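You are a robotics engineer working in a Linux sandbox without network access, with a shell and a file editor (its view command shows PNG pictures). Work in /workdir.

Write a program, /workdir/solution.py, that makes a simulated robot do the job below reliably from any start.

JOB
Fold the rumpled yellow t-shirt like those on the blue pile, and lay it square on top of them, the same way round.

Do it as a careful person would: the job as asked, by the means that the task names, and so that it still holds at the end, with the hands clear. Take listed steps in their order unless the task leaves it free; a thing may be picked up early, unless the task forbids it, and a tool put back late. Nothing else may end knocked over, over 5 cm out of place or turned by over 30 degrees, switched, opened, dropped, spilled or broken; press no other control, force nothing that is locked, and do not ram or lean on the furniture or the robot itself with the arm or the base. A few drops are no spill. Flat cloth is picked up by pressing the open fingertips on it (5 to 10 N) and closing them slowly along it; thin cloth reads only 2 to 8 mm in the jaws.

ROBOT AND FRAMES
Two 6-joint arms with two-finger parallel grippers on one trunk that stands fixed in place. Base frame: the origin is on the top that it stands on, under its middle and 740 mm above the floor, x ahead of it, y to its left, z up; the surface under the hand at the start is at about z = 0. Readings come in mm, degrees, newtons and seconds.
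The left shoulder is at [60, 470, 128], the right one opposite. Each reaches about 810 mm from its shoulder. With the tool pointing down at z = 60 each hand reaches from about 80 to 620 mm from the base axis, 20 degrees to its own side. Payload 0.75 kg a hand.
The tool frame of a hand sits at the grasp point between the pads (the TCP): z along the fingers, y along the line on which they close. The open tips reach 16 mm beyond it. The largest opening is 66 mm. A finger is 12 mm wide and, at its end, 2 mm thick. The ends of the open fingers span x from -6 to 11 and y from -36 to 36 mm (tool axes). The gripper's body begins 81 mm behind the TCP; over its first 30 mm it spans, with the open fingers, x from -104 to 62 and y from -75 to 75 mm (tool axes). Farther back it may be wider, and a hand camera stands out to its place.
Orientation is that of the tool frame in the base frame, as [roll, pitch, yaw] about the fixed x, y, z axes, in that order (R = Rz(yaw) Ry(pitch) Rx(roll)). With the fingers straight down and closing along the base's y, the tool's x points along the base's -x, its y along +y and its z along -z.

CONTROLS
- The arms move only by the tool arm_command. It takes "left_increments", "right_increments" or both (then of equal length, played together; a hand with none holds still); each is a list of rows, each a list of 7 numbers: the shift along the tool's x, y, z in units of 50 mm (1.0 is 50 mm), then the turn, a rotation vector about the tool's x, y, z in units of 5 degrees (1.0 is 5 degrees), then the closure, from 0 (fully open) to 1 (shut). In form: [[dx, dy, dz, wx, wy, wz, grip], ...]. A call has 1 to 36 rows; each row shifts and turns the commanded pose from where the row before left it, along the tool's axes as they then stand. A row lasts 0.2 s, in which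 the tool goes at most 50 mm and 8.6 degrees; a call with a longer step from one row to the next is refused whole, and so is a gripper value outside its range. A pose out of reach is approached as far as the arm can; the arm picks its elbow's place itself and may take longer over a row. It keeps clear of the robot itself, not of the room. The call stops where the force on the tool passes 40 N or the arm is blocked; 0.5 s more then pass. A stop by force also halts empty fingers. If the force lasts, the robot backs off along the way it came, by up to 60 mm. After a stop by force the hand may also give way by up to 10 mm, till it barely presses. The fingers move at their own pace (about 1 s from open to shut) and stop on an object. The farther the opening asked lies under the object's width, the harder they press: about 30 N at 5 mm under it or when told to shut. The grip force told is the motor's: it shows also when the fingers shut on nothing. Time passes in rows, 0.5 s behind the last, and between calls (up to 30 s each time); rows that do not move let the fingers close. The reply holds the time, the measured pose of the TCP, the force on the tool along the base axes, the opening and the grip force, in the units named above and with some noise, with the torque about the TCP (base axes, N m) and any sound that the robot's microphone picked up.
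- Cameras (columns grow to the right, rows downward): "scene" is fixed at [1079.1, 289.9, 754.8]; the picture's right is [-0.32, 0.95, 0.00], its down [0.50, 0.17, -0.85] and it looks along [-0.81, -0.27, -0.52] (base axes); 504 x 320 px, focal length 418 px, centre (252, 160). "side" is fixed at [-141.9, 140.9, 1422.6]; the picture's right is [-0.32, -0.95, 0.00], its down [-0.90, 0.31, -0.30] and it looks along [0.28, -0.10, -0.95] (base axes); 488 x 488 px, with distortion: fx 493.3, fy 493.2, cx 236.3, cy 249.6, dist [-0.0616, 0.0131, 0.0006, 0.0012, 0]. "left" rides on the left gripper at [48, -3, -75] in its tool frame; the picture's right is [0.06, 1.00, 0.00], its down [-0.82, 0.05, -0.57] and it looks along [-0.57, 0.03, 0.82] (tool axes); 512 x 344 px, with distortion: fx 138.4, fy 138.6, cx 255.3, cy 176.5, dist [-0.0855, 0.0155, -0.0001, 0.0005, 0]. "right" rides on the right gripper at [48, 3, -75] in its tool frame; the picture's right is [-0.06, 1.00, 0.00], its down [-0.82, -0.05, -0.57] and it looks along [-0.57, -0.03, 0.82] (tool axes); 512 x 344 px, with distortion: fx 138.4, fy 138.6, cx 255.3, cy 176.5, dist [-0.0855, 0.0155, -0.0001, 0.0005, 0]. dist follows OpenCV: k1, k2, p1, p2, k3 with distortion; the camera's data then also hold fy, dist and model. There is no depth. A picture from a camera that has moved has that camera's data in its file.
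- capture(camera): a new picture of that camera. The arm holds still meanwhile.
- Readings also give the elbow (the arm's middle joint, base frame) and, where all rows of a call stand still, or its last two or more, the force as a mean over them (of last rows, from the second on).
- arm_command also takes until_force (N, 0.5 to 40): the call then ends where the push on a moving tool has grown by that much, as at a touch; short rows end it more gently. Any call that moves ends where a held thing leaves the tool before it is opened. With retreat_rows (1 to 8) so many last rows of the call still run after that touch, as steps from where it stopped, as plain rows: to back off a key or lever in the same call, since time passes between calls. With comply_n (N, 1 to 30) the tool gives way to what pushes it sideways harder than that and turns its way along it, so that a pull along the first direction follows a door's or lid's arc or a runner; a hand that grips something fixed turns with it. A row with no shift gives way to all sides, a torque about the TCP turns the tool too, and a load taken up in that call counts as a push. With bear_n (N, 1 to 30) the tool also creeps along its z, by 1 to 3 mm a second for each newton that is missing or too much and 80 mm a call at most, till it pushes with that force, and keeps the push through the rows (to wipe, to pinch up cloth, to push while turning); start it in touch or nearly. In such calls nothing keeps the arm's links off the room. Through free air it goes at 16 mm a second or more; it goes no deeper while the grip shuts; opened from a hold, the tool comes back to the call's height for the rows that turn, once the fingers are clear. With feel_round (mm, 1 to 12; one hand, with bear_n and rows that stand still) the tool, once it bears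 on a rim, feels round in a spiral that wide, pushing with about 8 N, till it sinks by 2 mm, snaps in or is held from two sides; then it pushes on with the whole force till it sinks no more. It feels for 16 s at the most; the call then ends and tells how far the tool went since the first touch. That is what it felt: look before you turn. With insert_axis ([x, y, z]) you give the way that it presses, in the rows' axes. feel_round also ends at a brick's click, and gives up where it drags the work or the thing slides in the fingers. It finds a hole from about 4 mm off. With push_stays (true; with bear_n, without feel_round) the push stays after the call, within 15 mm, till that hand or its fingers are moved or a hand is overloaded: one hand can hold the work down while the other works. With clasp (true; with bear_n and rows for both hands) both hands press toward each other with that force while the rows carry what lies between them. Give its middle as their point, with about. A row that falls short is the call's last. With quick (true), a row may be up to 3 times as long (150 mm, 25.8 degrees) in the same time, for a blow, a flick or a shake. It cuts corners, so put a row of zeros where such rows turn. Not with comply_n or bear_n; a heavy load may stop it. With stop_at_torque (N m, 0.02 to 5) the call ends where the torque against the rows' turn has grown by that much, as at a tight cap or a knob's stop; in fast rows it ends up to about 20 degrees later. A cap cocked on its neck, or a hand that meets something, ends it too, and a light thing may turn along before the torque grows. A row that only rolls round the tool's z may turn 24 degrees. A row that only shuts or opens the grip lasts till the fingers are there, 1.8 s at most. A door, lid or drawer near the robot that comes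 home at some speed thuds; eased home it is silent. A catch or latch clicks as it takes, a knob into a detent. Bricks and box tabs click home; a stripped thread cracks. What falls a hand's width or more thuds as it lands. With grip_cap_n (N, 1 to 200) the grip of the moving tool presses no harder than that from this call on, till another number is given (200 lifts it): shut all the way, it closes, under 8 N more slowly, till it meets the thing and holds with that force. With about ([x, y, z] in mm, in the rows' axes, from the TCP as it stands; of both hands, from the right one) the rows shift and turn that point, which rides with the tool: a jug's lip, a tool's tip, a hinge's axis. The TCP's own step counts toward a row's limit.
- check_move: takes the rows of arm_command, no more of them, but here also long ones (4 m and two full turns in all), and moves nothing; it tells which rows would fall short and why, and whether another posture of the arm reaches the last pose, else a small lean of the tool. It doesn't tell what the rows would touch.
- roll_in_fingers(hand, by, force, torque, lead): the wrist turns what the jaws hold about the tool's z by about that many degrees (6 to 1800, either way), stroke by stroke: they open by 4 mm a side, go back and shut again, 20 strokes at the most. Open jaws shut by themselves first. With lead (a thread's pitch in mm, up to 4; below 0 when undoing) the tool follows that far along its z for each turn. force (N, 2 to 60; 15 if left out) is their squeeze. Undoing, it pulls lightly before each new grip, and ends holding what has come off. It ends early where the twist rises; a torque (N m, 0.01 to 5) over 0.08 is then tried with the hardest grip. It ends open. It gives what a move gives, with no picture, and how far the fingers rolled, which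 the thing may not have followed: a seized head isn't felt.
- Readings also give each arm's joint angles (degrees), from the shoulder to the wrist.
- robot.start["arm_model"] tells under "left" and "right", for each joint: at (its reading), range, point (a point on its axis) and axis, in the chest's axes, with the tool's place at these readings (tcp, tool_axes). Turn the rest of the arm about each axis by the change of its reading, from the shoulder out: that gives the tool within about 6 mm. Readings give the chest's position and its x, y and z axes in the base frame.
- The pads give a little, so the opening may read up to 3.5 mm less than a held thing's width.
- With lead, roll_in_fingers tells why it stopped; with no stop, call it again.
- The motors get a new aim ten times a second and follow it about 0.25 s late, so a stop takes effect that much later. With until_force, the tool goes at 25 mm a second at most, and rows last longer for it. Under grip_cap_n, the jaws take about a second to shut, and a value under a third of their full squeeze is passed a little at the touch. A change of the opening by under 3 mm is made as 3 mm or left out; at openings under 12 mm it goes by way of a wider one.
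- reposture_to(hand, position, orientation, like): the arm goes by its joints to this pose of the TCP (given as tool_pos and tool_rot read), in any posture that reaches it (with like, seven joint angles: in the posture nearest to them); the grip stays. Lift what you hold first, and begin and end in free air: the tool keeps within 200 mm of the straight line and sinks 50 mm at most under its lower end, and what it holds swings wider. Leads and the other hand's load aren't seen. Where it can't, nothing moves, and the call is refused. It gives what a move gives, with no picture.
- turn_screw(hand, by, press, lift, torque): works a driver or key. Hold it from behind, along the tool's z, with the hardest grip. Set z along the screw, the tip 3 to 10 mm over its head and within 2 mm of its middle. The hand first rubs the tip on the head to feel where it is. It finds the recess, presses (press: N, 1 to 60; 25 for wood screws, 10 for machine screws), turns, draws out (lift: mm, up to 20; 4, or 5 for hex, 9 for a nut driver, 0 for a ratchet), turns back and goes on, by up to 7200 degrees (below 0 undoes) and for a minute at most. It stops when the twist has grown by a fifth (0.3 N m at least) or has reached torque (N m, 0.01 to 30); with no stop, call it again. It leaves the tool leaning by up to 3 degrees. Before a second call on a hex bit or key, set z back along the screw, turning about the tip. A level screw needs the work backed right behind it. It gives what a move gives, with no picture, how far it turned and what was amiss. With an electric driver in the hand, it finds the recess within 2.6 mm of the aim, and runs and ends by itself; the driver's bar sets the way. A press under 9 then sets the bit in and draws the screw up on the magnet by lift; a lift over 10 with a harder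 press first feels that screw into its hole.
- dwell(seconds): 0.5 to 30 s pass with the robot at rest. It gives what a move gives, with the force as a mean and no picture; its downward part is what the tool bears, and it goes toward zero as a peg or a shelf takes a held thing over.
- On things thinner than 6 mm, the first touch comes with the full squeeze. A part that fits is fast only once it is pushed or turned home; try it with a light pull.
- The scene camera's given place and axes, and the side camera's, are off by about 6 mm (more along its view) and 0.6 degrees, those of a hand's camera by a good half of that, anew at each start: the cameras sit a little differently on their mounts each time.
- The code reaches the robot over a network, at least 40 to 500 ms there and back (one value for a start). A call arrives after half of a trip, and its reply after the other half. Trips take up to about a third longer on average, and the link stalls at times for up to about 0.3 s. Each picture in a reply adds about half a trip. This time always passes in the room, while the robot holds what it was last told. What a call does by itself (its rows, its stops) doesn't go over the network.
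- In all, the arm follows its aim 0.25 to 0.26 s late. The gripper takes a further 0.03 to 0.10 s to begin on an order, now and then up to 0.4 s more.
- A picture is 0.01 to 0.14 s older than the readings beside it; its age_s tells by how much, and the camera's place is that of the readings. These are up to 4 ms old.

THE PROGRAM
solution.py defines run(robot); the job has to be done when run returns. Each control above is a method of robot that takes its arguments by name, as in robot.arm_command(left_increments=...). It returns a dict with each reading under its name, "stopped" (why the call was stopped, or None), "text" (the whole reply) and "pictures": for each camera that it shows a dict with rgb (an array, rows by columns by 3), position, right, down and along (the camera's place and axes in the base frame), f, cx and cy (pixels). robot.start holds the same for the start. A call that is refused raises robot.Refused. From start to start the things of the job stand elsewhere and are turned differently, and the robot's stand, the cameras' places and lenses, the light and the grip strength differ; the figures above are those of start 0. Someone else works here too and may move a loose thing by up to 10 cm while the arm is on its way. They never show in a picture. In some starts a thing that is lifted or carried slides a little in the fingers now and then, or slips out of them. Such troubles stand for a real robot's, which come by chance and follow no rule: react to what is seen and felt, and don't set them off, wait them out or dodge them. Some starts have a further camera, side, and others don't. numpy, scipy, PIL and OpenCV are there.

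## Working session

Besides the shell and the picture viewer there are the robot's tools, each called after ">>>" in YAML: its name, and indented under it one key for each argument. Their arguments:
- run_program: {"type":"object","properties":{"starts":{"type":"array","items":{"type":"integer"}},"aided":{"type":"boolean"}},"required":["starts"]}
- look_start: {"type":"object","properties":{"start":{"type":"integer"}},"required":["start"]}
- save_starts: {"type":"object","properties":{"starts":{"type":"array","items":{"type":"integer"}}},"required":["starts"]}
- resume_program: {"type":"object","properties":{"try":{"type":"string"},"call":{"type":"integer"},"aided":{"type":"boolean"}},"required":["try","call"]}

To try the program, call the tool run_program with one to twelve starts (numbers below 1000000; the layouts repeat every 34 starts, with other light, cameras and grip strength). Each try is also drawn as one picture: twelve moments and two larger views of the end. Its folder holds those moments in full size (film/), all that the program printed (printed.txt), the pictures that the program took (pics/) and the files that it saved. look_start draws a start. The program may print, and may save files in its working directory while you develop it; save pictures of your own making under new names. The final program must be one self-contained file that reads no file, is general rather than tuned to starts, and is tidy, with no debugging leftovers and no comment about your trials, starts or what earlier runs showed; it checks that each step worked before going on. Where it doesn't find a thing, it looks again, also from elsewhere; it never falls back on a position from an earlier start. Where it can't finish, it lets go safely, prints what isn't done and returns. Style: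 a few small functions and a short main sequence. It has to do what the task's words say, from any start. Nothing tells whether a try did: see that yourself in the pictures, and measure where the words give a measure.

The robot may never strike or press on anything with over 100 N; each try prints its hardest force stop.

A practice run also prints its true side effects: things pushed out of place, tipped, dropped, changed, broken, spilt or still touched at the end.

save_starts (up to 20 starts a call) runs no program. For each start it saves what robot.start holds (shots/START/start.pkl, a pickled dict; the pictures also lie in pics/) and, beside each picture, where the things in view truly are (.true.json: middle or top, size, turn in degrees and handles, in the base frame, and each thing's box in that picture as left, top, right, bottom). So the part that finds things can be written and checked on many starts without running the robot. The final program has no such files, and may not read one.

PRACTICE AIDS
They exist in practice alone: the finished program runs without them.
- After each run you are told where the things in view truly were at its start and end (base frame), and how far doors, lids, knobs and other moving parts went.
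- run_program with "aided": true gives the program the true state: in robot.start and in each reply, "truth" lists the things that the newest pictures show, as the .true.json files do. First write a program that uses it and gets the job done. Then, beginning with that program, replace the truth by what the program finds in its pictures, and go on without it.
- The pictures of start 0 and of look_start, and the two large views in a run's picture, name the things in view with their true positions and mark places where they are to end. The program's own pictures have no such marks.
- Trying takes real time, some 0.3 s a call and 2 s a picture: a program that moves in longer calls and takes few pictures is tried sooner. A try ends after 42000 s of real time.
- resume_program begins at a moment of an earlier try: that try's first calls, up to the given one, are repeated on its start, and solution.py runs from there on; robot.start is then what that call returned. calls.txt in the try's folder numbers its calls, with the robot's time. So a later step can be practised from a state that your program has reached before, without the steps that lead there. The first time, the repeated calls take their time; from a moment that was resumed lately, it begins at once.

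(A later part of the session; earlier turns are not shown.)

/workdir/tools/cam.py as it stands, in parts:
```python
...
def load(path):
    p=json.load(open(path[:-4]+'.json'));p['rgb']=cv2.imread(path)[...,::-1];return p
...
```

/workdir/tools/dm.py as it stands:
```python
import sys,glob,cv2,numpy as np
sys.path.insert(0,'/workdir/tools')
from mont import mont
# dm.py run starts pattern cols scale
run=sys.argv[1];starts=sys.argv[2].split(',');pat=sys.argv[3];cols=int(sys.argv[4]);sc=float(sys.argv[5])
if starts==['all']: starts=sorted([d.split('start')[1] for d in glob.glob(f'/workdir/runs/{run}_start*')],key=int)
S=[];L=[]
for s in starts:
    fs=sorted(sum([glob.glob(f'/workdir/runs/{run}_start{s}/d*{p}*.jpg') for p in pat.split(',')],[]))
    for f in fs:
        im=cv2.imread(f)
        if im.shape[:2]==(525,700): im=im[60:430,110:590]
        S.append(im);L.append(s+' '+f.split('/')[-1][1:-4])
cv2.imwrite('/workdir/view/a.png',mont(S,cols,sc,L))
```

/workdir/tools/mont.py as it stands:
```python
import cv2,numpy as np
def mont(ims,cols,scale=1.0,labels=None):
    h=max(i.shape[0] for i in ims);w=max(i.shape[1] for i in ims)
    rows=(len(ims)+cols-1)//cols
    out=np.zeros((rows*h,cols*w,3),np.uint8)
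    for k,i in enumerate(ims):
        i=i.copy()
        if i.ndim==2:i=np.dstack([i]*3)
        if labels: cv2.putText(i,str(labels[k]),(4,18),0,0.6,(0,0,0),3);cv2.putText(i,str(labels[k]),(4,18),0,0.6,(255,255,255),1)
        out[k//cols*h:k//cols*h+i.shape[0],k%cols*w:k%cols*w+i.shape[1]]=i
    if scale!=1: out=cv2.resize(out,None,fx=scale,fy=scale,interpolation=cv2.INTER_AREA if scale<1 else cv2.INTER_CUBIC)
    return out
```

```bash
cd /workdir; grep -v "saved\|plan\|merged\|truth" runs/033_start119/log.txt | cut -c1-260 | tail -n +7; python tools/dm.py 033 all strip,packet,hang,laid,end 3 1
```

```text
[   16] t=116.8 | l [260, 478, 269] e[0, -2, 3] w65.9 F[4, -2, 3] | r [371, -251, 335] e[1, -2, -9] w66.1 F[-3, -2, -4]  
[   17] state 0.962 down excess 24999 off wanted/other 27 22 [308. 214.] -98.0
[   19] t=121.9 | l [148, 182, 119] e[-3, 2, -1] w65.9 F[0, -2, 3] | r [125, 13, 113] e[2, 0, -7] w66.1 F[1, 6, 1]  
[   21] sight {'left': array([-2.5, -5. ]), 'right': array([  0. , -17.5])}
[   22] t=124.9 | l [152, 212, 58] e[-1, 4, 40] w36.4 F[-1, 4, 0] | r [75, -42, 69] e[8, 4, 51] w35.5 F[2, -5, 5]  ["right hand out of reach, approached as far as the arm can: row 4 (row 4: the arm would meet the robot's body; short by 7.0 mm and 1.0 degrees)"
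[   25] t=126.8 | l [155, 206, 32] e[2, -2, 14] w0.0 F[0, -1, 1] | r [74, -44, 67] e[-1, -2, -2] w0.0 F[3, -9, 5]  
[   25] closed {'left': 0.0, 'right': 0.0}
[   28] t=128.6 | l [153, 209, 142] e[0, 1, -6] w40.0 F[-1, 0, -3] | r [74, -46, 188] e[-4, -1, -11] w40.0 F[-1, 0, -3]  
[   29] t=130.4 | l [158, 170, 120] e[0, -3, 1] w66.1 F[2, -5, 0] | r [120, 2, 122] e[-4, 3, 2] w66.1 F[0, 4, 1]  
[   30] sight {'left': array([-2.5, -5. ]), 'right': array([  0. , -17.5])}
[   31] t=133.9 | l [161, 200, 35] e[2, -1, 17] w36.4 F[0, -1, 2] | r [76, -55, 44] e[3, 0, 26] w36.4 F[1, 0, 2]  ["right hand out of reach, approached as far as the arm can: row 6 (row 6: the arm would meet the robot's body; short by 9.0 mm and 0.0 degrees)"]
[   43] t=136.6 | l [162, 200, 18] e[2, -1, 0] w2.5 F[1, 0, 9] | r [73, -53, 20] e[0, 1, 2] w0.0 F[1, -1, 11]  
[   43] closed {'left': 2.5, 'right': 0.0}
[   54] t=138.5 | r [74, -57, 133] e[2, -2, -15] w40.0 F[1, 0, -2]  
[   60] t=139.8 | r [123, -10, 122] e[-2, -2, 1] w65.5 F[-1, -7, -2]  
[   63] sight {'right': array([-10., -20.])}
[   75] t=142.8 | r [70, -63, 34] e[1, 2, 16] w36.0 F[0, 1, 1]  ["right hand out of reach, approached as far as the arm can: row 7 (row 7: the arm would meet the robot's body; short by 10.0 mm and 0.0 degrees)"]
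[   81] t=143.9 | r [69, -63, 28] e[1, 2, 10] w35.6 F[3, 0, 8]  ["right hand out of reach, approached as far as the arm can: row 1 (row 1: the arm would meet the robot's body; short by 2.0 mm and 0.0 degrees)"]
[   81] closed {'right': 35.6}
[   98] t=146.9 | l [267, 187, 32] e[-5, 4, 0] w2.5 F[-3, 3, 1] | r [262, -99, 32] e[-3, 0, 0] w1.8 F[0, 1, 2]  
[  109] t=148.8 | l [272, 182, 152] e[0, -2, -10] w35.6 F[0, 0, -3] | r [263, -100, 147] e[-2, -1, -15] w35.8 F[0, 1, -2]  
[  110] t=151.1 | l [434, 133, 123] e[-2, -1, 2] w65.7 F[-6, 6, -2] | r [484, -58, 121] e[1, 2, 0] w66.1 F[1, 1, 2]  
[  112] sight {'left': array([-5. , -2.5]), 'right': array([-10., -10.])}
[  115] t=154.7 | l [438, 168, 26] e[1, -2, 8] w35.8 F[0, -2, 2] | r [467, -104, 22] e[-2, 3, 4] w36.4 F[0, 1, 2]  
[  134] t=157.2 | l [438, 169, 18] e[2, -2, 0] w2.9 F[-1, -1, 10] | r [469, -102, 20] e[0, 5, 1] w2.9 F[0, 1, 6]  
[  134] closed {'left': 2.9, 'right': 2.9}
[  161] t=160.2 | l [351, 184, 23] e[2, 3, -9] w2.9 F[5, -4, 0] | r [260, -84, 27] e[5, -2, -5] w2.9 F[2, 4, 2]  
[  178] t=162.2 | l [347, 181, 151] e[-2, 0, -11] w35.8 F[1, 0, -3] | r [255, -83, 150] e[0, -1, -12] w35.8 F[0, 0, -2]  
[  180] t=165.9 | l [261, 479, 273] e[1, -1, 7] w63.9 F[2, 0, -1] | r [256, -477, 270] e[-4, 3, 4] w63.9 F[-1, 0, -1]  
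[  181] strip [417. 194.] [273.  11.] 263.60559844970703
[  183] t=170.5 | l [384, 155, 122] e[-1, 5, 1] w63.9 F[-5, 4, -2] | r [232, 163, 118] e[4, -6, -3] w63.9 F[-3, -9, -1]  
[  185] sight {'left': array([-2.5, -5. ]), 'right': array([  0., -15.])}
[  192] t=173.9 | l [379, 184, 24] e[3, -2, 6] w39.6 F[2, 0, 2] | r [236, 182, 19] e[-6, 2, 5] w39.6 F[-3, -11, 3]  
[  222] t=177.1 | l [375, 181, 19] e[-1, -5, 1] w2.3 F[2, -2, 8] | r [247, 190, 20] e[6, 10, 5] w1.8 F[-2, -10, 8]  
[  222] closed {'left': 2.3, 'right': 1.8}
[  266] t=181.4 | l [336, -146, 48] e[1, 2, -4] w2.2 F[0, 1, 2] | r [206, -144, 48] e[3, 8, -6] w1.8 F[2, 6, -1]  
[  288] t=183.4 | l [323, -118, 151] e[-6, -8, -18] w36.2 F[6, -11, 1] | r [192, -153, 176] e[1, -1, -7] w35.8 F[-1, 0, -3]  
[  291] t=186.9 | l [483, 323, 293] e[1, -3, 7] w66.1 F[-6, 1, -4] | r [260, -478, 266] e[0, 2, 0] w63.7 F[-2, 1, -4]  
[  293] t=189.1 | l [482, 326, 162] e[0, 0, 1] w66.1 F[8, -3, 1] | r [260, -478, 266] e[0, 2, 0] w63.7 F[-3, 1, -2]  
[  294] pile [440. 340.] [440. 340.] 135 [441.0, 344.0, 31.0] 46.0
[  296] t=192.8 | l [541, 444, 74] e[1, 3, 13] w66.1 F[1, 0, 2] | r [260, -478, 266] e[0, 2, 0] w63.7 F[-2, 2, -2]  
[  297] t=194.4 | l [533, 438, 32] e[0, 4, 6] w66.1 F[1, -1, 2]  
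[  300] t=196.5 | l [464, 368, 19] e[2, 5, -7] w66.1 F[8, 1, 2]  
[  303] t=198.2 | l [412, 312, 22] e[0, -2, -4] w66.1 F[6, -1, -1]  
[  307] t=200.0 | l [364, 264, 25] e[0, 0, -1] w66.1 F[5, -3, -2]  
[  309] t=201.7 | l [388, 290, 142] e[-4, -3, -4] w66.1 F[0, 0, -3]  
[  311] t=205.3 | l [320, 158, 289] e[0, 0, 3] w66.1 F[-4, 6, -4] | r [260, -479, 266] e[0, 1, 0] w63.7 F[-2, 1, -3]  
[  313] t=207.6 | l [323, 147, 164] e[4, -1, 3] w66.1 F[1, -1, 2] | r [260, -479, 266] e[0, 1, 0] w63.7 F[-3, 1, -2]  
[  314] pile [291. 183.] [291. 183.] 138 [293.0, 183.0, 31.0] 49.0
[  316] t=210.7 | l [258, 476, 264] e[-2, -4, -2] w66.1 F[-1, 0, -3] | r [260, -480, 266] e[0, 0, 0] w63.7 F[-2, 2, -2]  
[  317] packet [199. 206.] [263. -95.] 261.2538375854492
[  319] t=215.0 | l [436, 7, 106] e[1, 6, -3] w66.1 F[-2, 2, 1] | r [198, 33, 133] e[-1, 0, 0] w63.7 F[-2, -12, -3]  
[  321] sight {'left': array([-7.5,  0. ]), 'right': array([ -5., -15.])}
[  327] t=218.5 | l [360, -19, 26] e[1, -1, 3] w48.4 F[3, -4, 2] | r [176, -4, 26] e[-6, 2, 3] w47.5 F[-2, 7, 8]  
[  337] t=220.0 | l [360, -19, 23] e[1, 0, -1] w48.8 F[5, -4, 10] | r [176, -4, 26] e[-6, 2, 3] w47.3 F[-2, 5, 10]  
[  353] t=221.9 | l [357, -22, 21] e[-1, -3, 2] w5.6 F[7, -7, 8] | r [186, -6, 22] e[3, 0, 3] w1.1 F[0, 1, 3]  
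[  353] straddled {'left': 5.6, 'right': 1.1}
[  370] t=224.0 | l [374, -5, 125] e[-6, -4, -18] w39.6 F[3, -4, -2] | r [169, 12, 140] e[4, -3, -3] w40.1 F[-1, -11, -3]  
[  372] t=227.3 | l [263, 475, 279] e[3, -5, 13] w65.5 F[2, 0, 0] | r [262, -478, 268] e[2, 2, 2] w64.1 F[-2, 0, -4]  
[  373] packet [202. 210.] [266. -92.] 261.6743469238281
[  375] t=231.6 | l [436, 10, 104] e[-2, 7, -5] w65.5 F[-8, 8, -1] | r [201, 31, 128] e[-1, -3, -5] w64.1 F[-2, -11, -3]  
[  376] sight {'left': array([-7.5,  0. ]), 'right': array([ -5., -15.])}
[  380] t=235.2 | l [361, -15, 29] e[1, 2, 5] w48.1 F[-1, 1, 2] | r [177, -3, 26] e[-7, 2, 3] w47.0 F[-2, 5, 7]  
[  390] t=236.8 | l [361, -16, 23] e[0, 1, -1] w48.4 F[6, -3, 13] | r [177, -3, 26] e[-7, 2, 2] w47.0 F[-3, 5, 9]  
[  408] t=238.8 | l [360, -18, 19] e[-1, -1, 0] w4.5 F[-1, 3, 6] | r [186, -6, 22] e[1, -1, 3] w1.4 F[-1, 1, 4]  
[  408] straddled {'left': 4.5, 'right': 1.4}
[  427] t=241.1 | l [377, -1, 124] e[-4, -2, -19] w40.5 F[9, -10, 2] | r [174, 12, 138] e[7, -4, -5] w40.3 F[-1, -10, -1]  
[  430] t=244.4 | l [257, 476, 280] e[-3, -4, 14] w64.3 F[4, 0, 3] | r [258, -477, 264] e[-2, 3, -2] w66.1 F[-2, 1, -3]  
[  431] packet [201. 209.] [266. -89.] 263.04703521728516
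[  433] t=248.6 | l [434, 9, 103] e[-1, 3, -6] w64.3 F[-2, 2, 1] | r [198, 28, 129] e[0, -3, -3] w66.1 F[-1, -11, -1]  
[  434] sight {'left': array([-10.,   0.]), 'right': array([ -5., -15.])}
[  437] t=251.8 | l [357, -15, 29] e[1, 1, 6] w47.7 F[1, -1, 2] | r [176, -9, 26] e[-6, 0, 3] w48.2 F[-1, 7, 4]  
[  447] t=253.3 | l [356, -15, 23] e[0, 0, -1] w48.1 F[4, -1, 10] | r [176, -8, 26] e[-6, 0, 2] w47.7 F[-2, 4, 8]  
[  463] t=255.2 | l [354, -18, 19] e[-2, -2, 1] w5.2 F[-3, 3, 5] | r [184, -10, 23] e[3, -2, 4] w2.3 F[-1, 0, 6]  
[  463] straddled {'left': 5.2, 'right': 2.3}
[  481] t=257.2 | l [370, 0, 122] e[-7, -1, -21] w40.0 F[0, 0, -3] | r [169, 8, 139] e[5, -4, -4] w40.3 F[-1, -9, -1]  
[  485] t=262.1 | l [193, 69, 74] e[1, -3, 16] w66.1 F[0, -1, 2] | r [260, -479, 266] e[0, 1, 0] w65.0 F[-3, 1, -4]  
[  486] t=263.6 | l [198, 78, 28] e[-1, -2, 4] w66.1 F[0, -2, 2]  
[  488] t=265.6 | l [264, 159, 17] e[-3, 2, -7] w66.1 F[2, -6, -2]  
[  491] t=267.4 | l [314, 206, 27] e[-1, -4, 3] w66.1 F[1, -6, 1]  
[  494] t=269.1 | l [359, 253, 32] e[-4, -11, 8] w66.1 F[-2, -8, 8]  
[  495] t=270.9 | l [338, 248, 133] e[2, 14, -11] w66.1 F[0, 1, -3]  
[  497] t=275.0 | l [480, 329, 287] e[2, -1, 1] w66.1 F[-8, 3, -5] | r [260, -479, 266] e[0, 1, 0] w65.0 F[-1, 1, -2]  
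[  499] t=277.2 | l [479, 309, 166] e[6, 4, 4] w66.1 F[3, -2, 1] | r [260, -479, 266] e[0, 1, 0] w65.0 F[0, 1, -1]  
[  500] pile [431. 322.] [431. 324.] 133 [434.0, 326.0, 31.0] 44.0
[  500] TROUBLE the folded shirt could not be gripped
[  501] t=280.2 | l [263, 479, 268] e[3, -1, 2] w66.1 F[4, -1, 2] | r [260, -479, 266] e[0, 1, 0] w65.0 F[-2, 0, -1]  
[  502] state 0.27 down excess 12148 off wanted/other 309 299 [ 52. -45.] -12.0
[  504] t=284.1 | l [260, 479, 267] e[0, -1, 1] w66.1 F[4, -1, 4] | r [280, -79, 293] e[6, -1, -3] w65.0 F[-3, -5, -4]  
[  506] t=285.9 | l [259, 480, 267] e[-1, 0, 1] w66.1 F[3, -1, 3]  
[  507] t=287.9 | r [202, -4, 125] e[-2, 0, 4] w65.0 F[1, 0, 2]  
[  507] sight {'right': array([10. ,  2.5])}
[  517] t=290.7 | r [190, -30, 26] e[2, 0, 8] w50.0 F[0, -1, 12]  
[  550] t=293.9 | r [191, -32, 26] e[3, -1, 8] w3.8 F[3, -1, 9]  
[  550] closed {'right': 3.8}
[  609] t=302.1 | l [227, 142, 304] e[0, 52, -11] w66.1 F[-2, 4, -4] | r [249, -341, 246] e[-1, 53, 50] w3.1 F[2, 3, 1]  
[  616] t=303.4 | l [225, 93, 308] e[-2, 3, -8] w66.1 F[-2, 4, -4] | r [248, -392, 195] e[-2, 1, -1] w3.1 F[3, 2, 1]  
[  633] t=306.1 | l [256, -41, 184] e[-1, -1, 3] w66.1 F[1, 0, 1]  
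[  647] t=308.5 | l [274, -155, 100] e[0, 2, -10] w66.1 F[-1, 9, 0]  
[  650] sight {'left': array([0., 0.])}
[  665] t=311.2 | l [307, -191, 17] e[-4, -2, 5] w49.7 F[-3, 12, 5]  
[  689] t=314.4 | l [314, -199, 17] e[2, -10, 5] w2.3 F[-4, 10, 8]  
[  689] closed {'left': 2.3}
[  689] span 275.37305607889834
[  704] t=316.3 | r [249, -396, 321] e[-1, -2, -5] w66.1 F[-3, 0, -3]  
[  753] t=324.6 | l [269, 448, 195] e[7, -11, -1] w2.2 F[4, -2, 2] | r [240, -93, 310] e[2, -3, -5] w66.1 F[-3, -4, -3]  
[  769] t=327.2 | r [320, 12, 180] e[-6, -1, -5] w66.1 F[-4, -7, -3]  
[  790] t=330.7 | r [360, 38, 128] e[1, 2, 2] w66.1 F[-1, -3, 1]  
[  794] sight {'right': array([5., 0.])}
[  808] t=333.6 | r [341, 45, 22] e[-3, 3, 4] w49.9 F[1, 2, 4]  
[  855] t=339.9 | r [344, 48, 21] e[0, 6, 3] w4.9 F[3, 8, 9]  
[  855] closed {'right': 4.9}
[  855] span 461.819864555292
[  881] t=343.6 | l [246, 214, 434] e[1, -4, -2] w2.3 F[-2, 4, -8] | r [252, -241, 433] e[7, 3, -3] w3.1 F[2, 5, 4]  
[  893] t=345.6 | l [134, 221, 430] e[3, -5, -5] w2.3 F[2, -4, 6] | r [134, -251, 439] e[3, 0, 4] w3.1 F[2, 4, 4]  
[  919] t=350.0 | l [365, 227, 47] e[3, 4, 6] w2.3 F[1, -2, 2] | r [359, -251, 45] e[-3, -4, 4] w3.1 F[0, 0, 1]  
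[  931] t=351.9 | l [361, 227, 161] e[-2, 5, -10] w40.3 F[1, 1, -4] | r [359, -249, 156] e[-4, -1, -15] w40.1 F[2, 0, -3]  
[  932] t=354.2 | l [260, 474, 268] e[0, -6, 2] w65.5 F[0, 0, -1] | r [265, -477, 268] e[5, 3, 2] w65.7 F[1, 0, -2]  
[  934] t=357.8 | l [260, 480, 268] e[0, 0, 2] w65.5 F[1, -1, 1] | r [389, -259, 343] e[-2, -4, -3] w65.7 F[-6, -3, -6]  
[  938] t=362.5 | l [322, -121, 116] e[1, 6, -10] w65.5 F[-4, 11, -2] | r [408, -275, 129] e[-1, 2, 8] w65.7 F[1, 1, 3]  
[  939] sight {'left': array([-2.5, -7.5]), 'right': array([-10. ,  -7.5])}
[  947] t=365.9 | l [324, -143, 22] e[-1, 2, 7] w40.3 F[-4, 11, 5] | r [376, -249, 20] e[0, 3, 2] w40.3 F[-1, 1, 4]  
[ 1007] t=372.2 | l [337, -147, 22] e[12, -2, 6] w0.0 F[-1, 2, 10] | r [378, -249, 20] e[2, 3, 2] w5.0 F[0, 2, 9]  
[ 1007] closed {'left': 0.0, 'right': 5.0}
[ 1022] t=374.1 | l [314, -119, 109] e[8, -3, -28] w40.0 F[4, -12, 1]  
[ 1029] t=375.7 | l [328, -128, 126] e[-3, -1, 1] w66.1 F[-5, 13, -3]  
[ 1031] sight {'left': array([  0. , -17.5])}
[ 1044] t=378.6 | l [336, -156, 26] e[-2, -2, 11] w40.3 F[2, -7, 7]  
[ 1065] t=380.8 | l [349, -153, 25] e[11, 1, 10] w2.0 F[3, -5, 9]  
[ 1065] closed {'left': 2.0}
[ 1095] t=384.8 | l [256, 28, 437] e[-27, -112, -103] w1.4 F[-3, -2, -9] | r [285, -149, 442] e[3, 40, -99] w3.4 F[-1, 10, 0] stopped in row 16 (left hand): the force on the tool passed its limit at 40 N (the readings are from after the stop); the commanded po
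[ 1095] TROUBLE the shirt slipped or caught
[ 1108] t=387.3 | l [259, 30, 99] e[3, 1, 17] w1.4 F[1, -12, 2] | r [287, -153, 94] e[2, -4, 10] w3.6 F[-1, 13, 2]  
[ 1117] t=389.2 | l [248, 79, 179] e[7, 10, -19] w66.1 F[1, 1, -3] | r [281, -188, 193] e[8, -14, -17] w65.5 F[1, -1, -3]  
[ 1121] t=392.6 | l [251, 483, 264] e[-9, 3, -2] w66.1 F[-3, 0, -4] | r [249, -483, 269] e[-11, -3, 3] w65.5 F[-3, 1, -4]  
```

View /workdir/view/a.png

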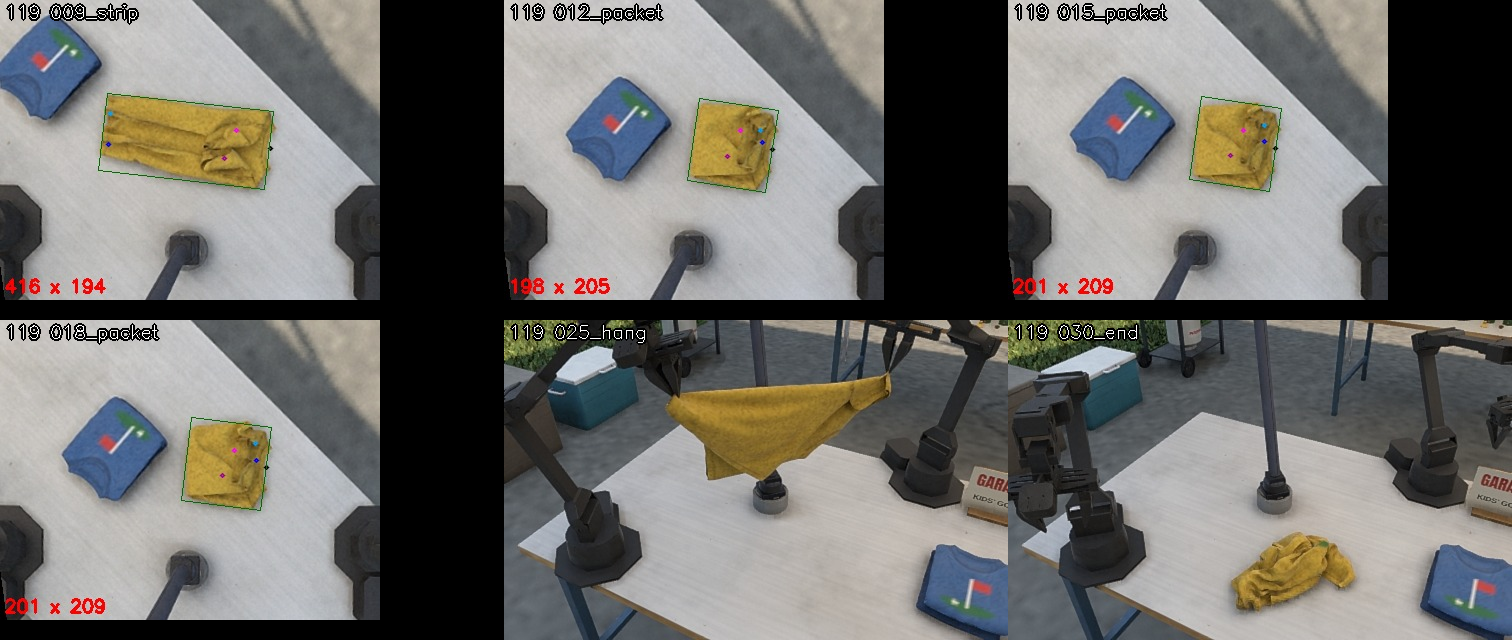

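```bash
cd /workdir; grep "stopped in" runs/033_start119/log.txt | cut -c1-700; grep -n "capture" runs/033_start119/calls.txt | head -50 | tr '\n' ';'; ls runs/033_start119/pics | grep png | tr '\n' ' '; python tools/dm.py 033 all sight 7 1
```

```text
[ 1095] t=384.8 | l [256, 28, 437] e[-27, -112, -103] w1.4 F[-3, -2, -9] | r [285, -149, 442] e[3, 40, -99] w3.4 F[-1, 10, 0] stopped in row 16 (left hand): the force on the tool passed its limit at 40 N (the readings are from after the stop); the commanded pose is now the measured one 
2:2 3.2 s capture;3:3 3.9 s capture;5:5 6.8 s capture;8:8 18.5 s capture;10:10 21.1 s capture;15:15 37.6 s capture;17:17 40.4 s capture;23:23 58.4 s capture;24:24 59.0 s capture;25:25 59.7 s capture;31:31 78.1 s capture;33:33 84.6 s capture;36:36 92.8 s capture;37:37 93.5 s capture;39:39 96.2 s capture;40:40 96.9 s capture;41:41 97.6 s capture;43:43 100.3 s capture;44:44 101.0 s capture;46:46 104.3 s capture;47:47 105.0 s capture;49:49 108.2 s capture;51:51 110.5 s capture;53:53 113.5 s capture;54:54 114.2 s capture;56:56 117.2 s capture;58:58 122.2 s capture;59:59 122.9 s capture;64:64 130.8 s capture;65:65 131.5 s capture;70:70 140.2 s capture;76:76 151.5 s capture;77:77 152.1 s capture;83:83 166.2 s capture;85:85 170.8 s capture;86:86 171.5 s capture;92:92 187.3 s capture;94:94 189.5 s capture;102:102 205.7 s capture;104:104 208.0 s capture;106:106 211.1 s capture;108:108 215.4 s capture;109:109 216.1 s capture;115:115 227.7 s capture;117:117 232.1 s capture;118:118 232.7 s capture;124:124 244.9 s capture;126:126 249.0 s capture;127:127 249.6 s capture;139:139 275.4 s capture;053_side.png 054_side.png 055_scene.png 057_left.png 058_right.png 061_left.png 062_right.png 064_left.png 067_left.png 069_side.png 070_scene.png 072_right.png 075_left.png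 076_right.png 082_left.png 083_right.png 089_right.png 096_left.png 098_right.png 105_side.png 108_left.png 109_right.png 116_left.png 118_left.png 128_left.png 130_left.png 132_side.png 134_left.png 135_right.png 142_side.png 145_left.png 146_right.png 153_side.png 155_left.png 156_right.png 169_left.png 172_left.png 174_side.png 176_right.png 179_right.png 185_left.png 187_left.png 189_left.png 195_right.png 197_right.png 200_right.png 205_scene.png 209_side.png 210_scene.png 212_right.png 214_left.png 215_right.png 221_left.png 228_scene.png 
```

View /workdir/view/a.png

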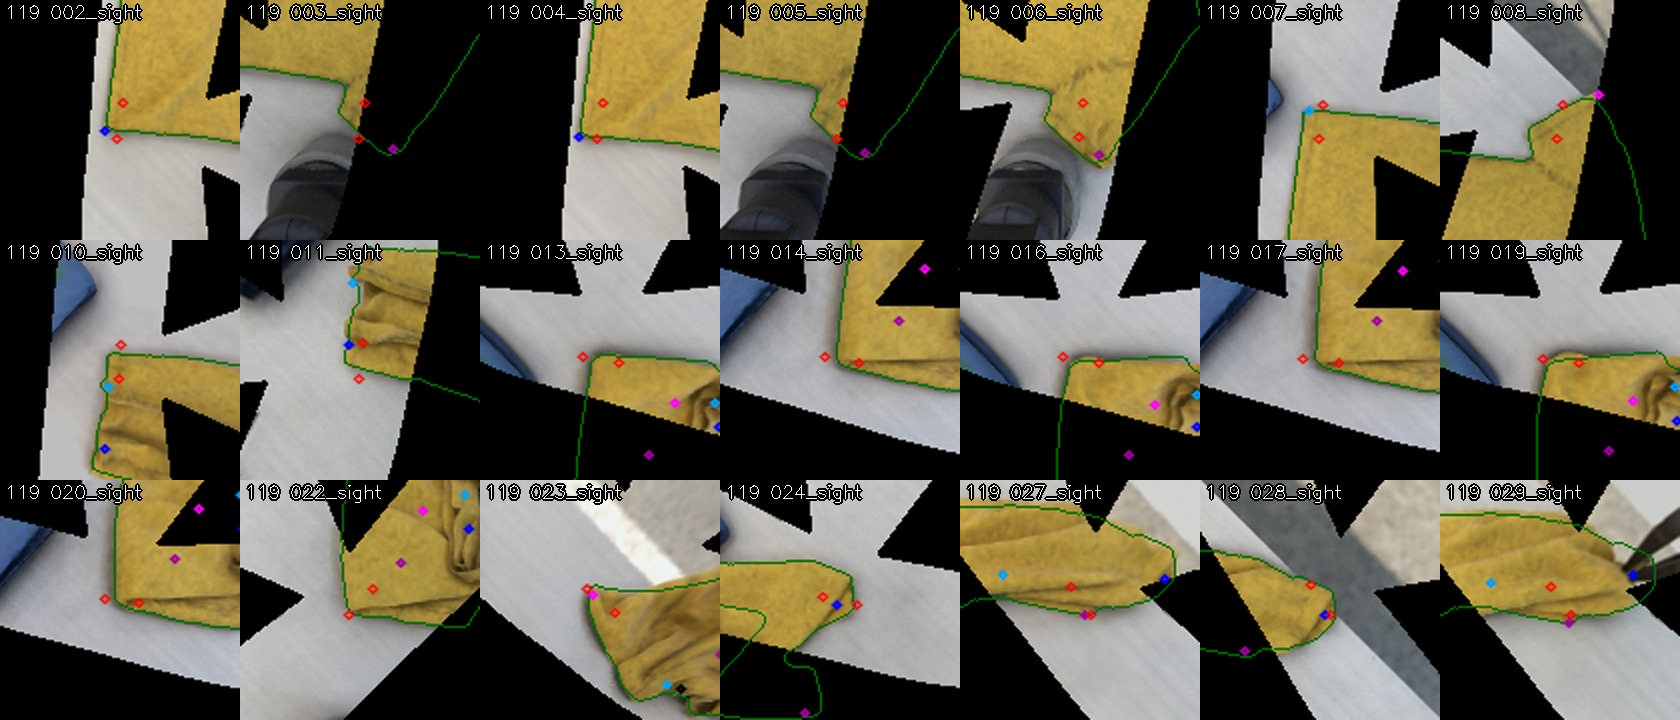

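```bash
cd /workdir; cat tools/zoom.py; cat > tools/top.py <<'E'
"""top.py RUNDIR z x,y half name... -> view/a.png : enlarged top views of saved pictures"""
import sys,json,cv2,numpy as np
sys.path.insert(0,'/workdir/tools')
from mont import mont
def top(f,z,c,half,px=480):
    p=json.load(open(f[:-4]+'.json'));im=cv2.imread(f)
    s=np.linspace(half,-half,px);X,Y=np.meshgrid(c[0]+s,c[1]+s,indexing='ij')
    r=(np.dstack([X,Y,X*0+z])-p['position'])@np.array([p['right'],p['down'],p['along']]).T
    x,y=r[...,0]/r[...,2],r[...,1]/r[...,2];k1,k2,p1,p2,k3=p.get('dist',[0]*5);r2=x*x+y*y;g=1+r2*(k1+r2*(k2+r2*k3))
    return cv2.remap(im,np.float32(p['cx']+p['f']*x*g),np.float32(p['cy']+p.get('fy',p['f'])*y*g),cv2.INTER_CUBIC)
if __name__=='__main__':
    d,z,c,half=sys.argv[1:5];c=[float(v) for v in c.split(',')]
    cv2.imwrite('/workdir/view/a.png',mont([top(f'/workdir/runs/{d}/pics/{n}.png',float(z),c,float(half)) for n in sys.argv[5:]],3,1,sys.argv[5:]))
E
python tools/top.py 033_start119 12 270,-20 250 105_side 132_side 153_side 209_side 210_scene 176_right
```

```text
import cv2,sys,numpy as np
# zoom.py out scale file:x0,y0,x1,y1 ...
S=[]
for a in sys.argv[2:]:
    f,b=a.split(':');x0,y0,x1,y1=map(int,b.split(','));im=cv2.imread(f)[y0:y1,x0:x1]
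    k=float(sys.argv[1])/im.shape[0];S.append(cv2.resize(im,None,fx=k,fy=k,interpolation=cv2.INTER_CUBIC)[:int(sys.argv[1])-1])
cv2.imwrite('/workdir/view/a.png',np.hstack(S))
```

View /workdir/view/a.png

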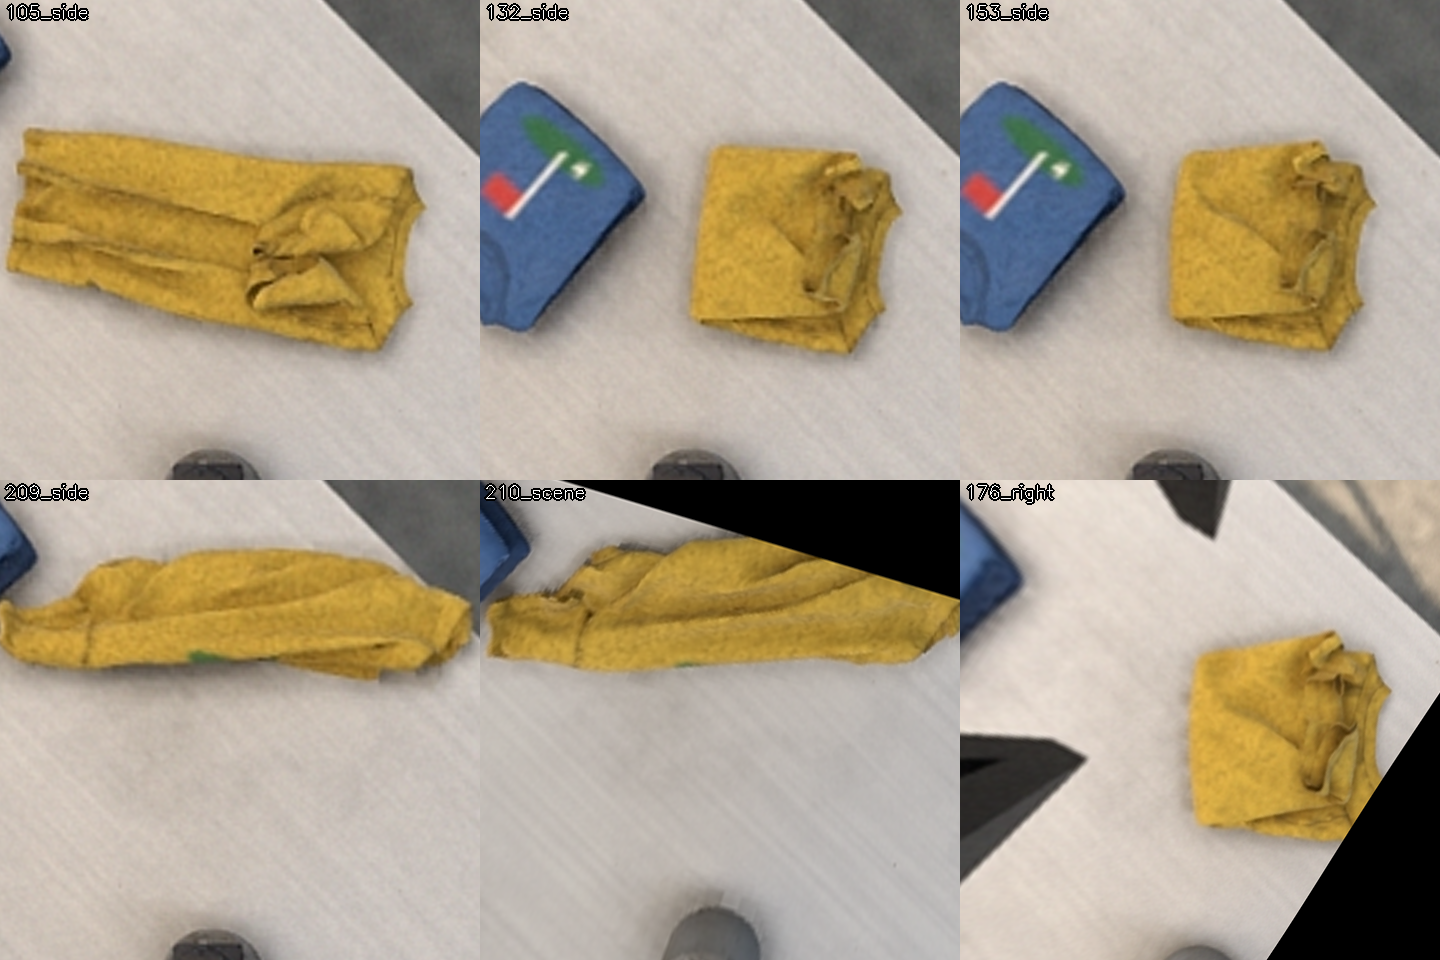

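```bash
cd /workdir
python - <<'E'
import glob,cv2,numpy as np,sys
sys.path.insert(0,'tools')
from mont import mont
S=[];L=[]
for f in sorted(glob.glob('runs/008_*/d0[12]_tail.jpg')):
    im=cv2.imread(f); S.append(im[150:380,220:480]); L.append(f.split('start')[1][:7])
cv2.imwrite('view/a.png',mont(S,6,1,L))
E
```

```text
(no output)
```

View /workdir/view/a.png

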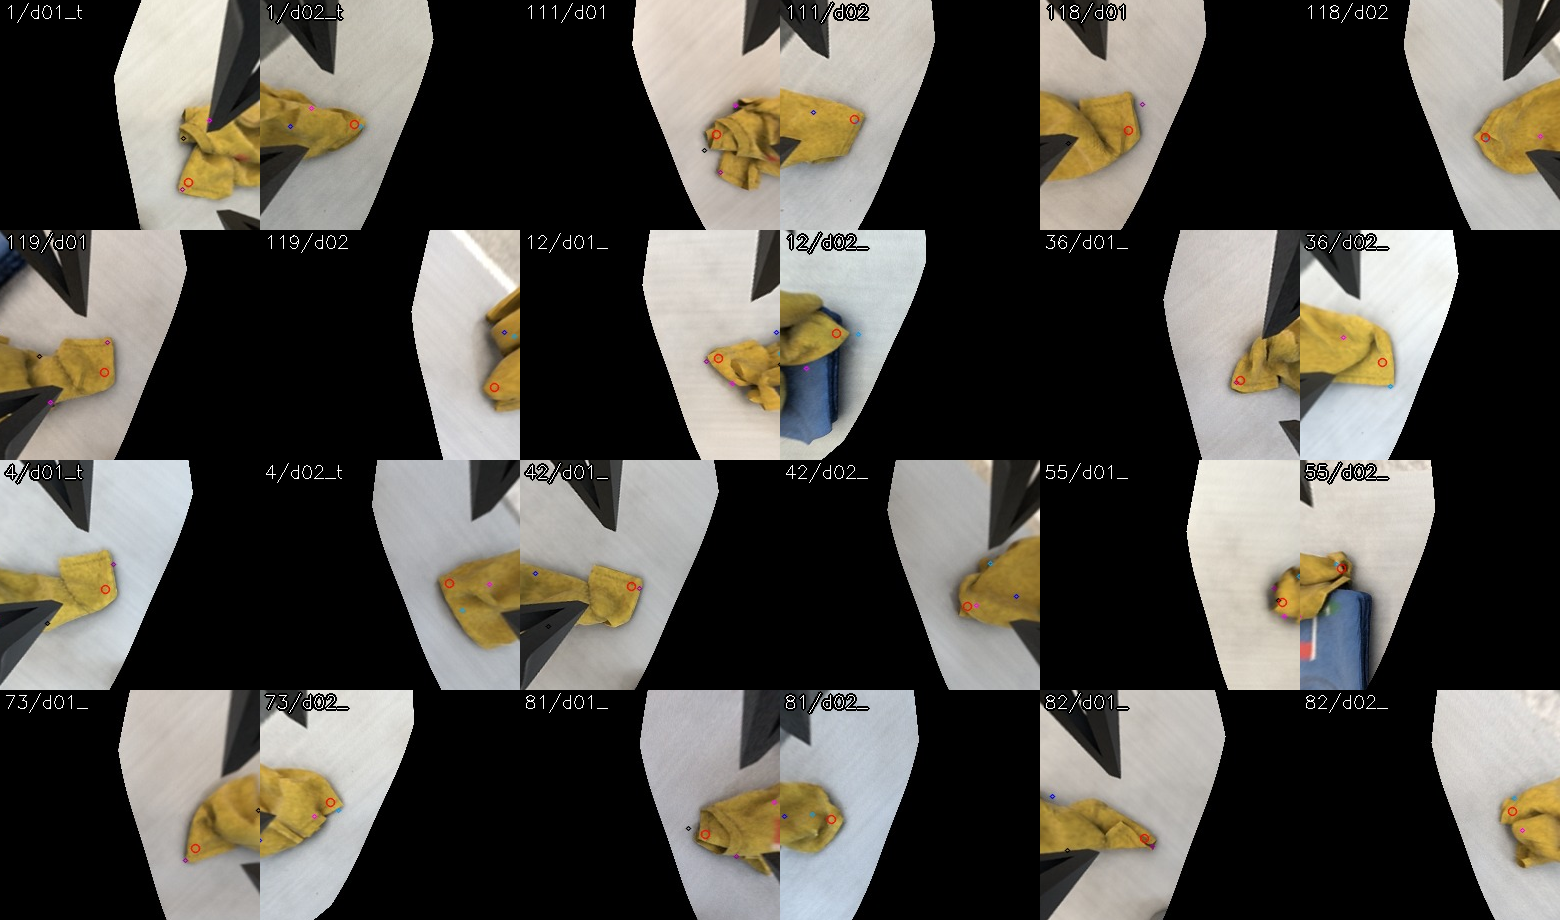

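```bash
cd /workdir
python - <<'E'
import json,glob,numpy as np
for n in range(34):
    T=sum([json.load(open(f))['things'] for f in glob.glob(f'shots/{n}/pics/*.true.json')],[])
    y=[x for x in T if 'yellow' in x['name']]; p=[x for x in T if 'blue' in x['name']]
    if not y or not p: print(n,'?'); continue
    c=np.array(y[0]['centre'][:2]); s=np.sign(p[0]['centre'][1])
    print(n,c,p[0]['centre'][:2],'r hem hand',round(np.linalg.norm(c-[60,470*s])),'side' if glob.glob(f'shots/{n}/pics/000_side.png') else '', y[0].get('top_z'), p[0].get('size'))
E
```

```text
0 [  85. -151.] [414.0, -370.0] r hem hand 320 side 73.0 [189.0, 229.0, 21.0]
1 [ 166. -180.] [485.0, -441.0] r hem hand 309 side 73.0 [189.0, 229.0, 21.0]
2 [ 143. -123.] [485.0, -441.0] r hem hand 357 side 73.0 [189.0, 229.0, 21.0]
3 [ 141. -199.] [119.0, 205.0] r hem hand 674 side 73.0 [189.0, 229.0, 21.0]
4 [273. 103.] [512.0, 414.0] r hem hand 424 side 73.0 [189.0, 229.0, 21.0]
5 [ 156. -196.] [485.0, -441.0] r hem hand 290 side 73.0 [189.0, 229.0, 21.0]
6 [ 201. -123.] [485.0, -441.0] r hem hand 375 side 73.0 [189.0, 229.0, 21.0]
7 [284. 148.] [512.0, 414.0] r hem hand 392 side 73.0 [189.0, 229.0, 21.0]
8 [236.  33.] [512.0, 414.0] r hem hand 471 side 73.0 [189.0, 229.0, 21.0]
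9 [ 180. -195.] [485.0, -441.0] r hem hand 300 side 73.0 [189.0, 229.0, 21.0]
10 [ 163. -165.] [485.0, -441.0] r hem hand 322 side 73.0 [189.0, 229.0, 21.0]
11 [278. 112.] [512.0, 414.0] r hem hand 419 side 73.0 [189.0, 229.0, 21.0]
12 [ 222. -189.] [219.0, 205.0] r hem hand 679 side 73.0 [189.0, 229.0, 21.0]
13 [167. -79.] [415.0, -370.0] r hem hand 405 side 73.0 [189.0, 229.0, 21.0]
14 [230. 131.] [512.0, 414.0] r hem hand 379 side 73.0 [189.0, 229.0, 21.0]
15 [ 279. -155.] [521.0, -476.0] r hem hand 384 side 73.0 [189.0, 229.0, 21.0]
16 [270. 119.] [512.0, 414.0] r hem hand 409 side 73.0 [189.0, 229.0, 21.0]
17 [202.  60.] [441.0, 344.0] r hem hand 434 side 73.0 [189.0, 229.0, 21.0]
18 [ 203. -151.] [485.0, -441.0] r hem hand 350 side 73.0 [189.0, 229.0, 21.0]
19 [ 183. -193.] [485.0, -441.0] r hem hand 303 side 73.0 [189.0, 229.0, 21.0]
20 [226. 137.] [512.0, 414.0] r hem hand 372 side 73.0 [189.0, 229.0, 21.0]
21 ?
22 [184.  76.] [512.0, 414.0] r hem hand 413 side 73.0 [189.0, 229.0, 21.0]
23 [303.  97.] [512.0, 414.0] r hem hand 445 side 73.0 [189.0, 229.0, 21.0]
24 [278.  99.] [512.0, 414.0] r hem hand 430 side 73.0 [189.0, 229.0, 21.0]
25 [193. -96.] [485.0, -441.0] r hem hand 397 side 73.0 [189.0, 229.0, 21.0]
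26 [ 134. -257.] [119.0, 205.0] r hem hand 731 side 73.0 [189.0, 229.0, 21.0]
27 [ 144. -204.] [119.0, 205.0] r hem hand 679 side 73.0 [189.0, 229.0, 21.0]
28 [ 193. -248.] [119.0, 205.0] r hem hand 730 side 73.0 [189.0, 229.0, 21.0]
29 [216.  54.] [512.0, 414.0] r hem hand 444 side 73.0 [189.0, 229.0, 21.0]
30 [201.  52.] [512.0, 414.0] r hem hand 441 side 73.0 [189.0, 229.0, 21.0]
31 [ 181. -208.] [485.0, -441.0] r hem hand 289 side 73.0 [189.0, 229.0, 21.0]
32 [212.  45.] [512.0, 414.0] r hem hand 451 side 73.0 [189.0, 229.0, 21.0]
33 [259. 135.] [512.0, 414.0] r hem hand 390 side 73.0 [189.0, 229.0, 21.0]
```

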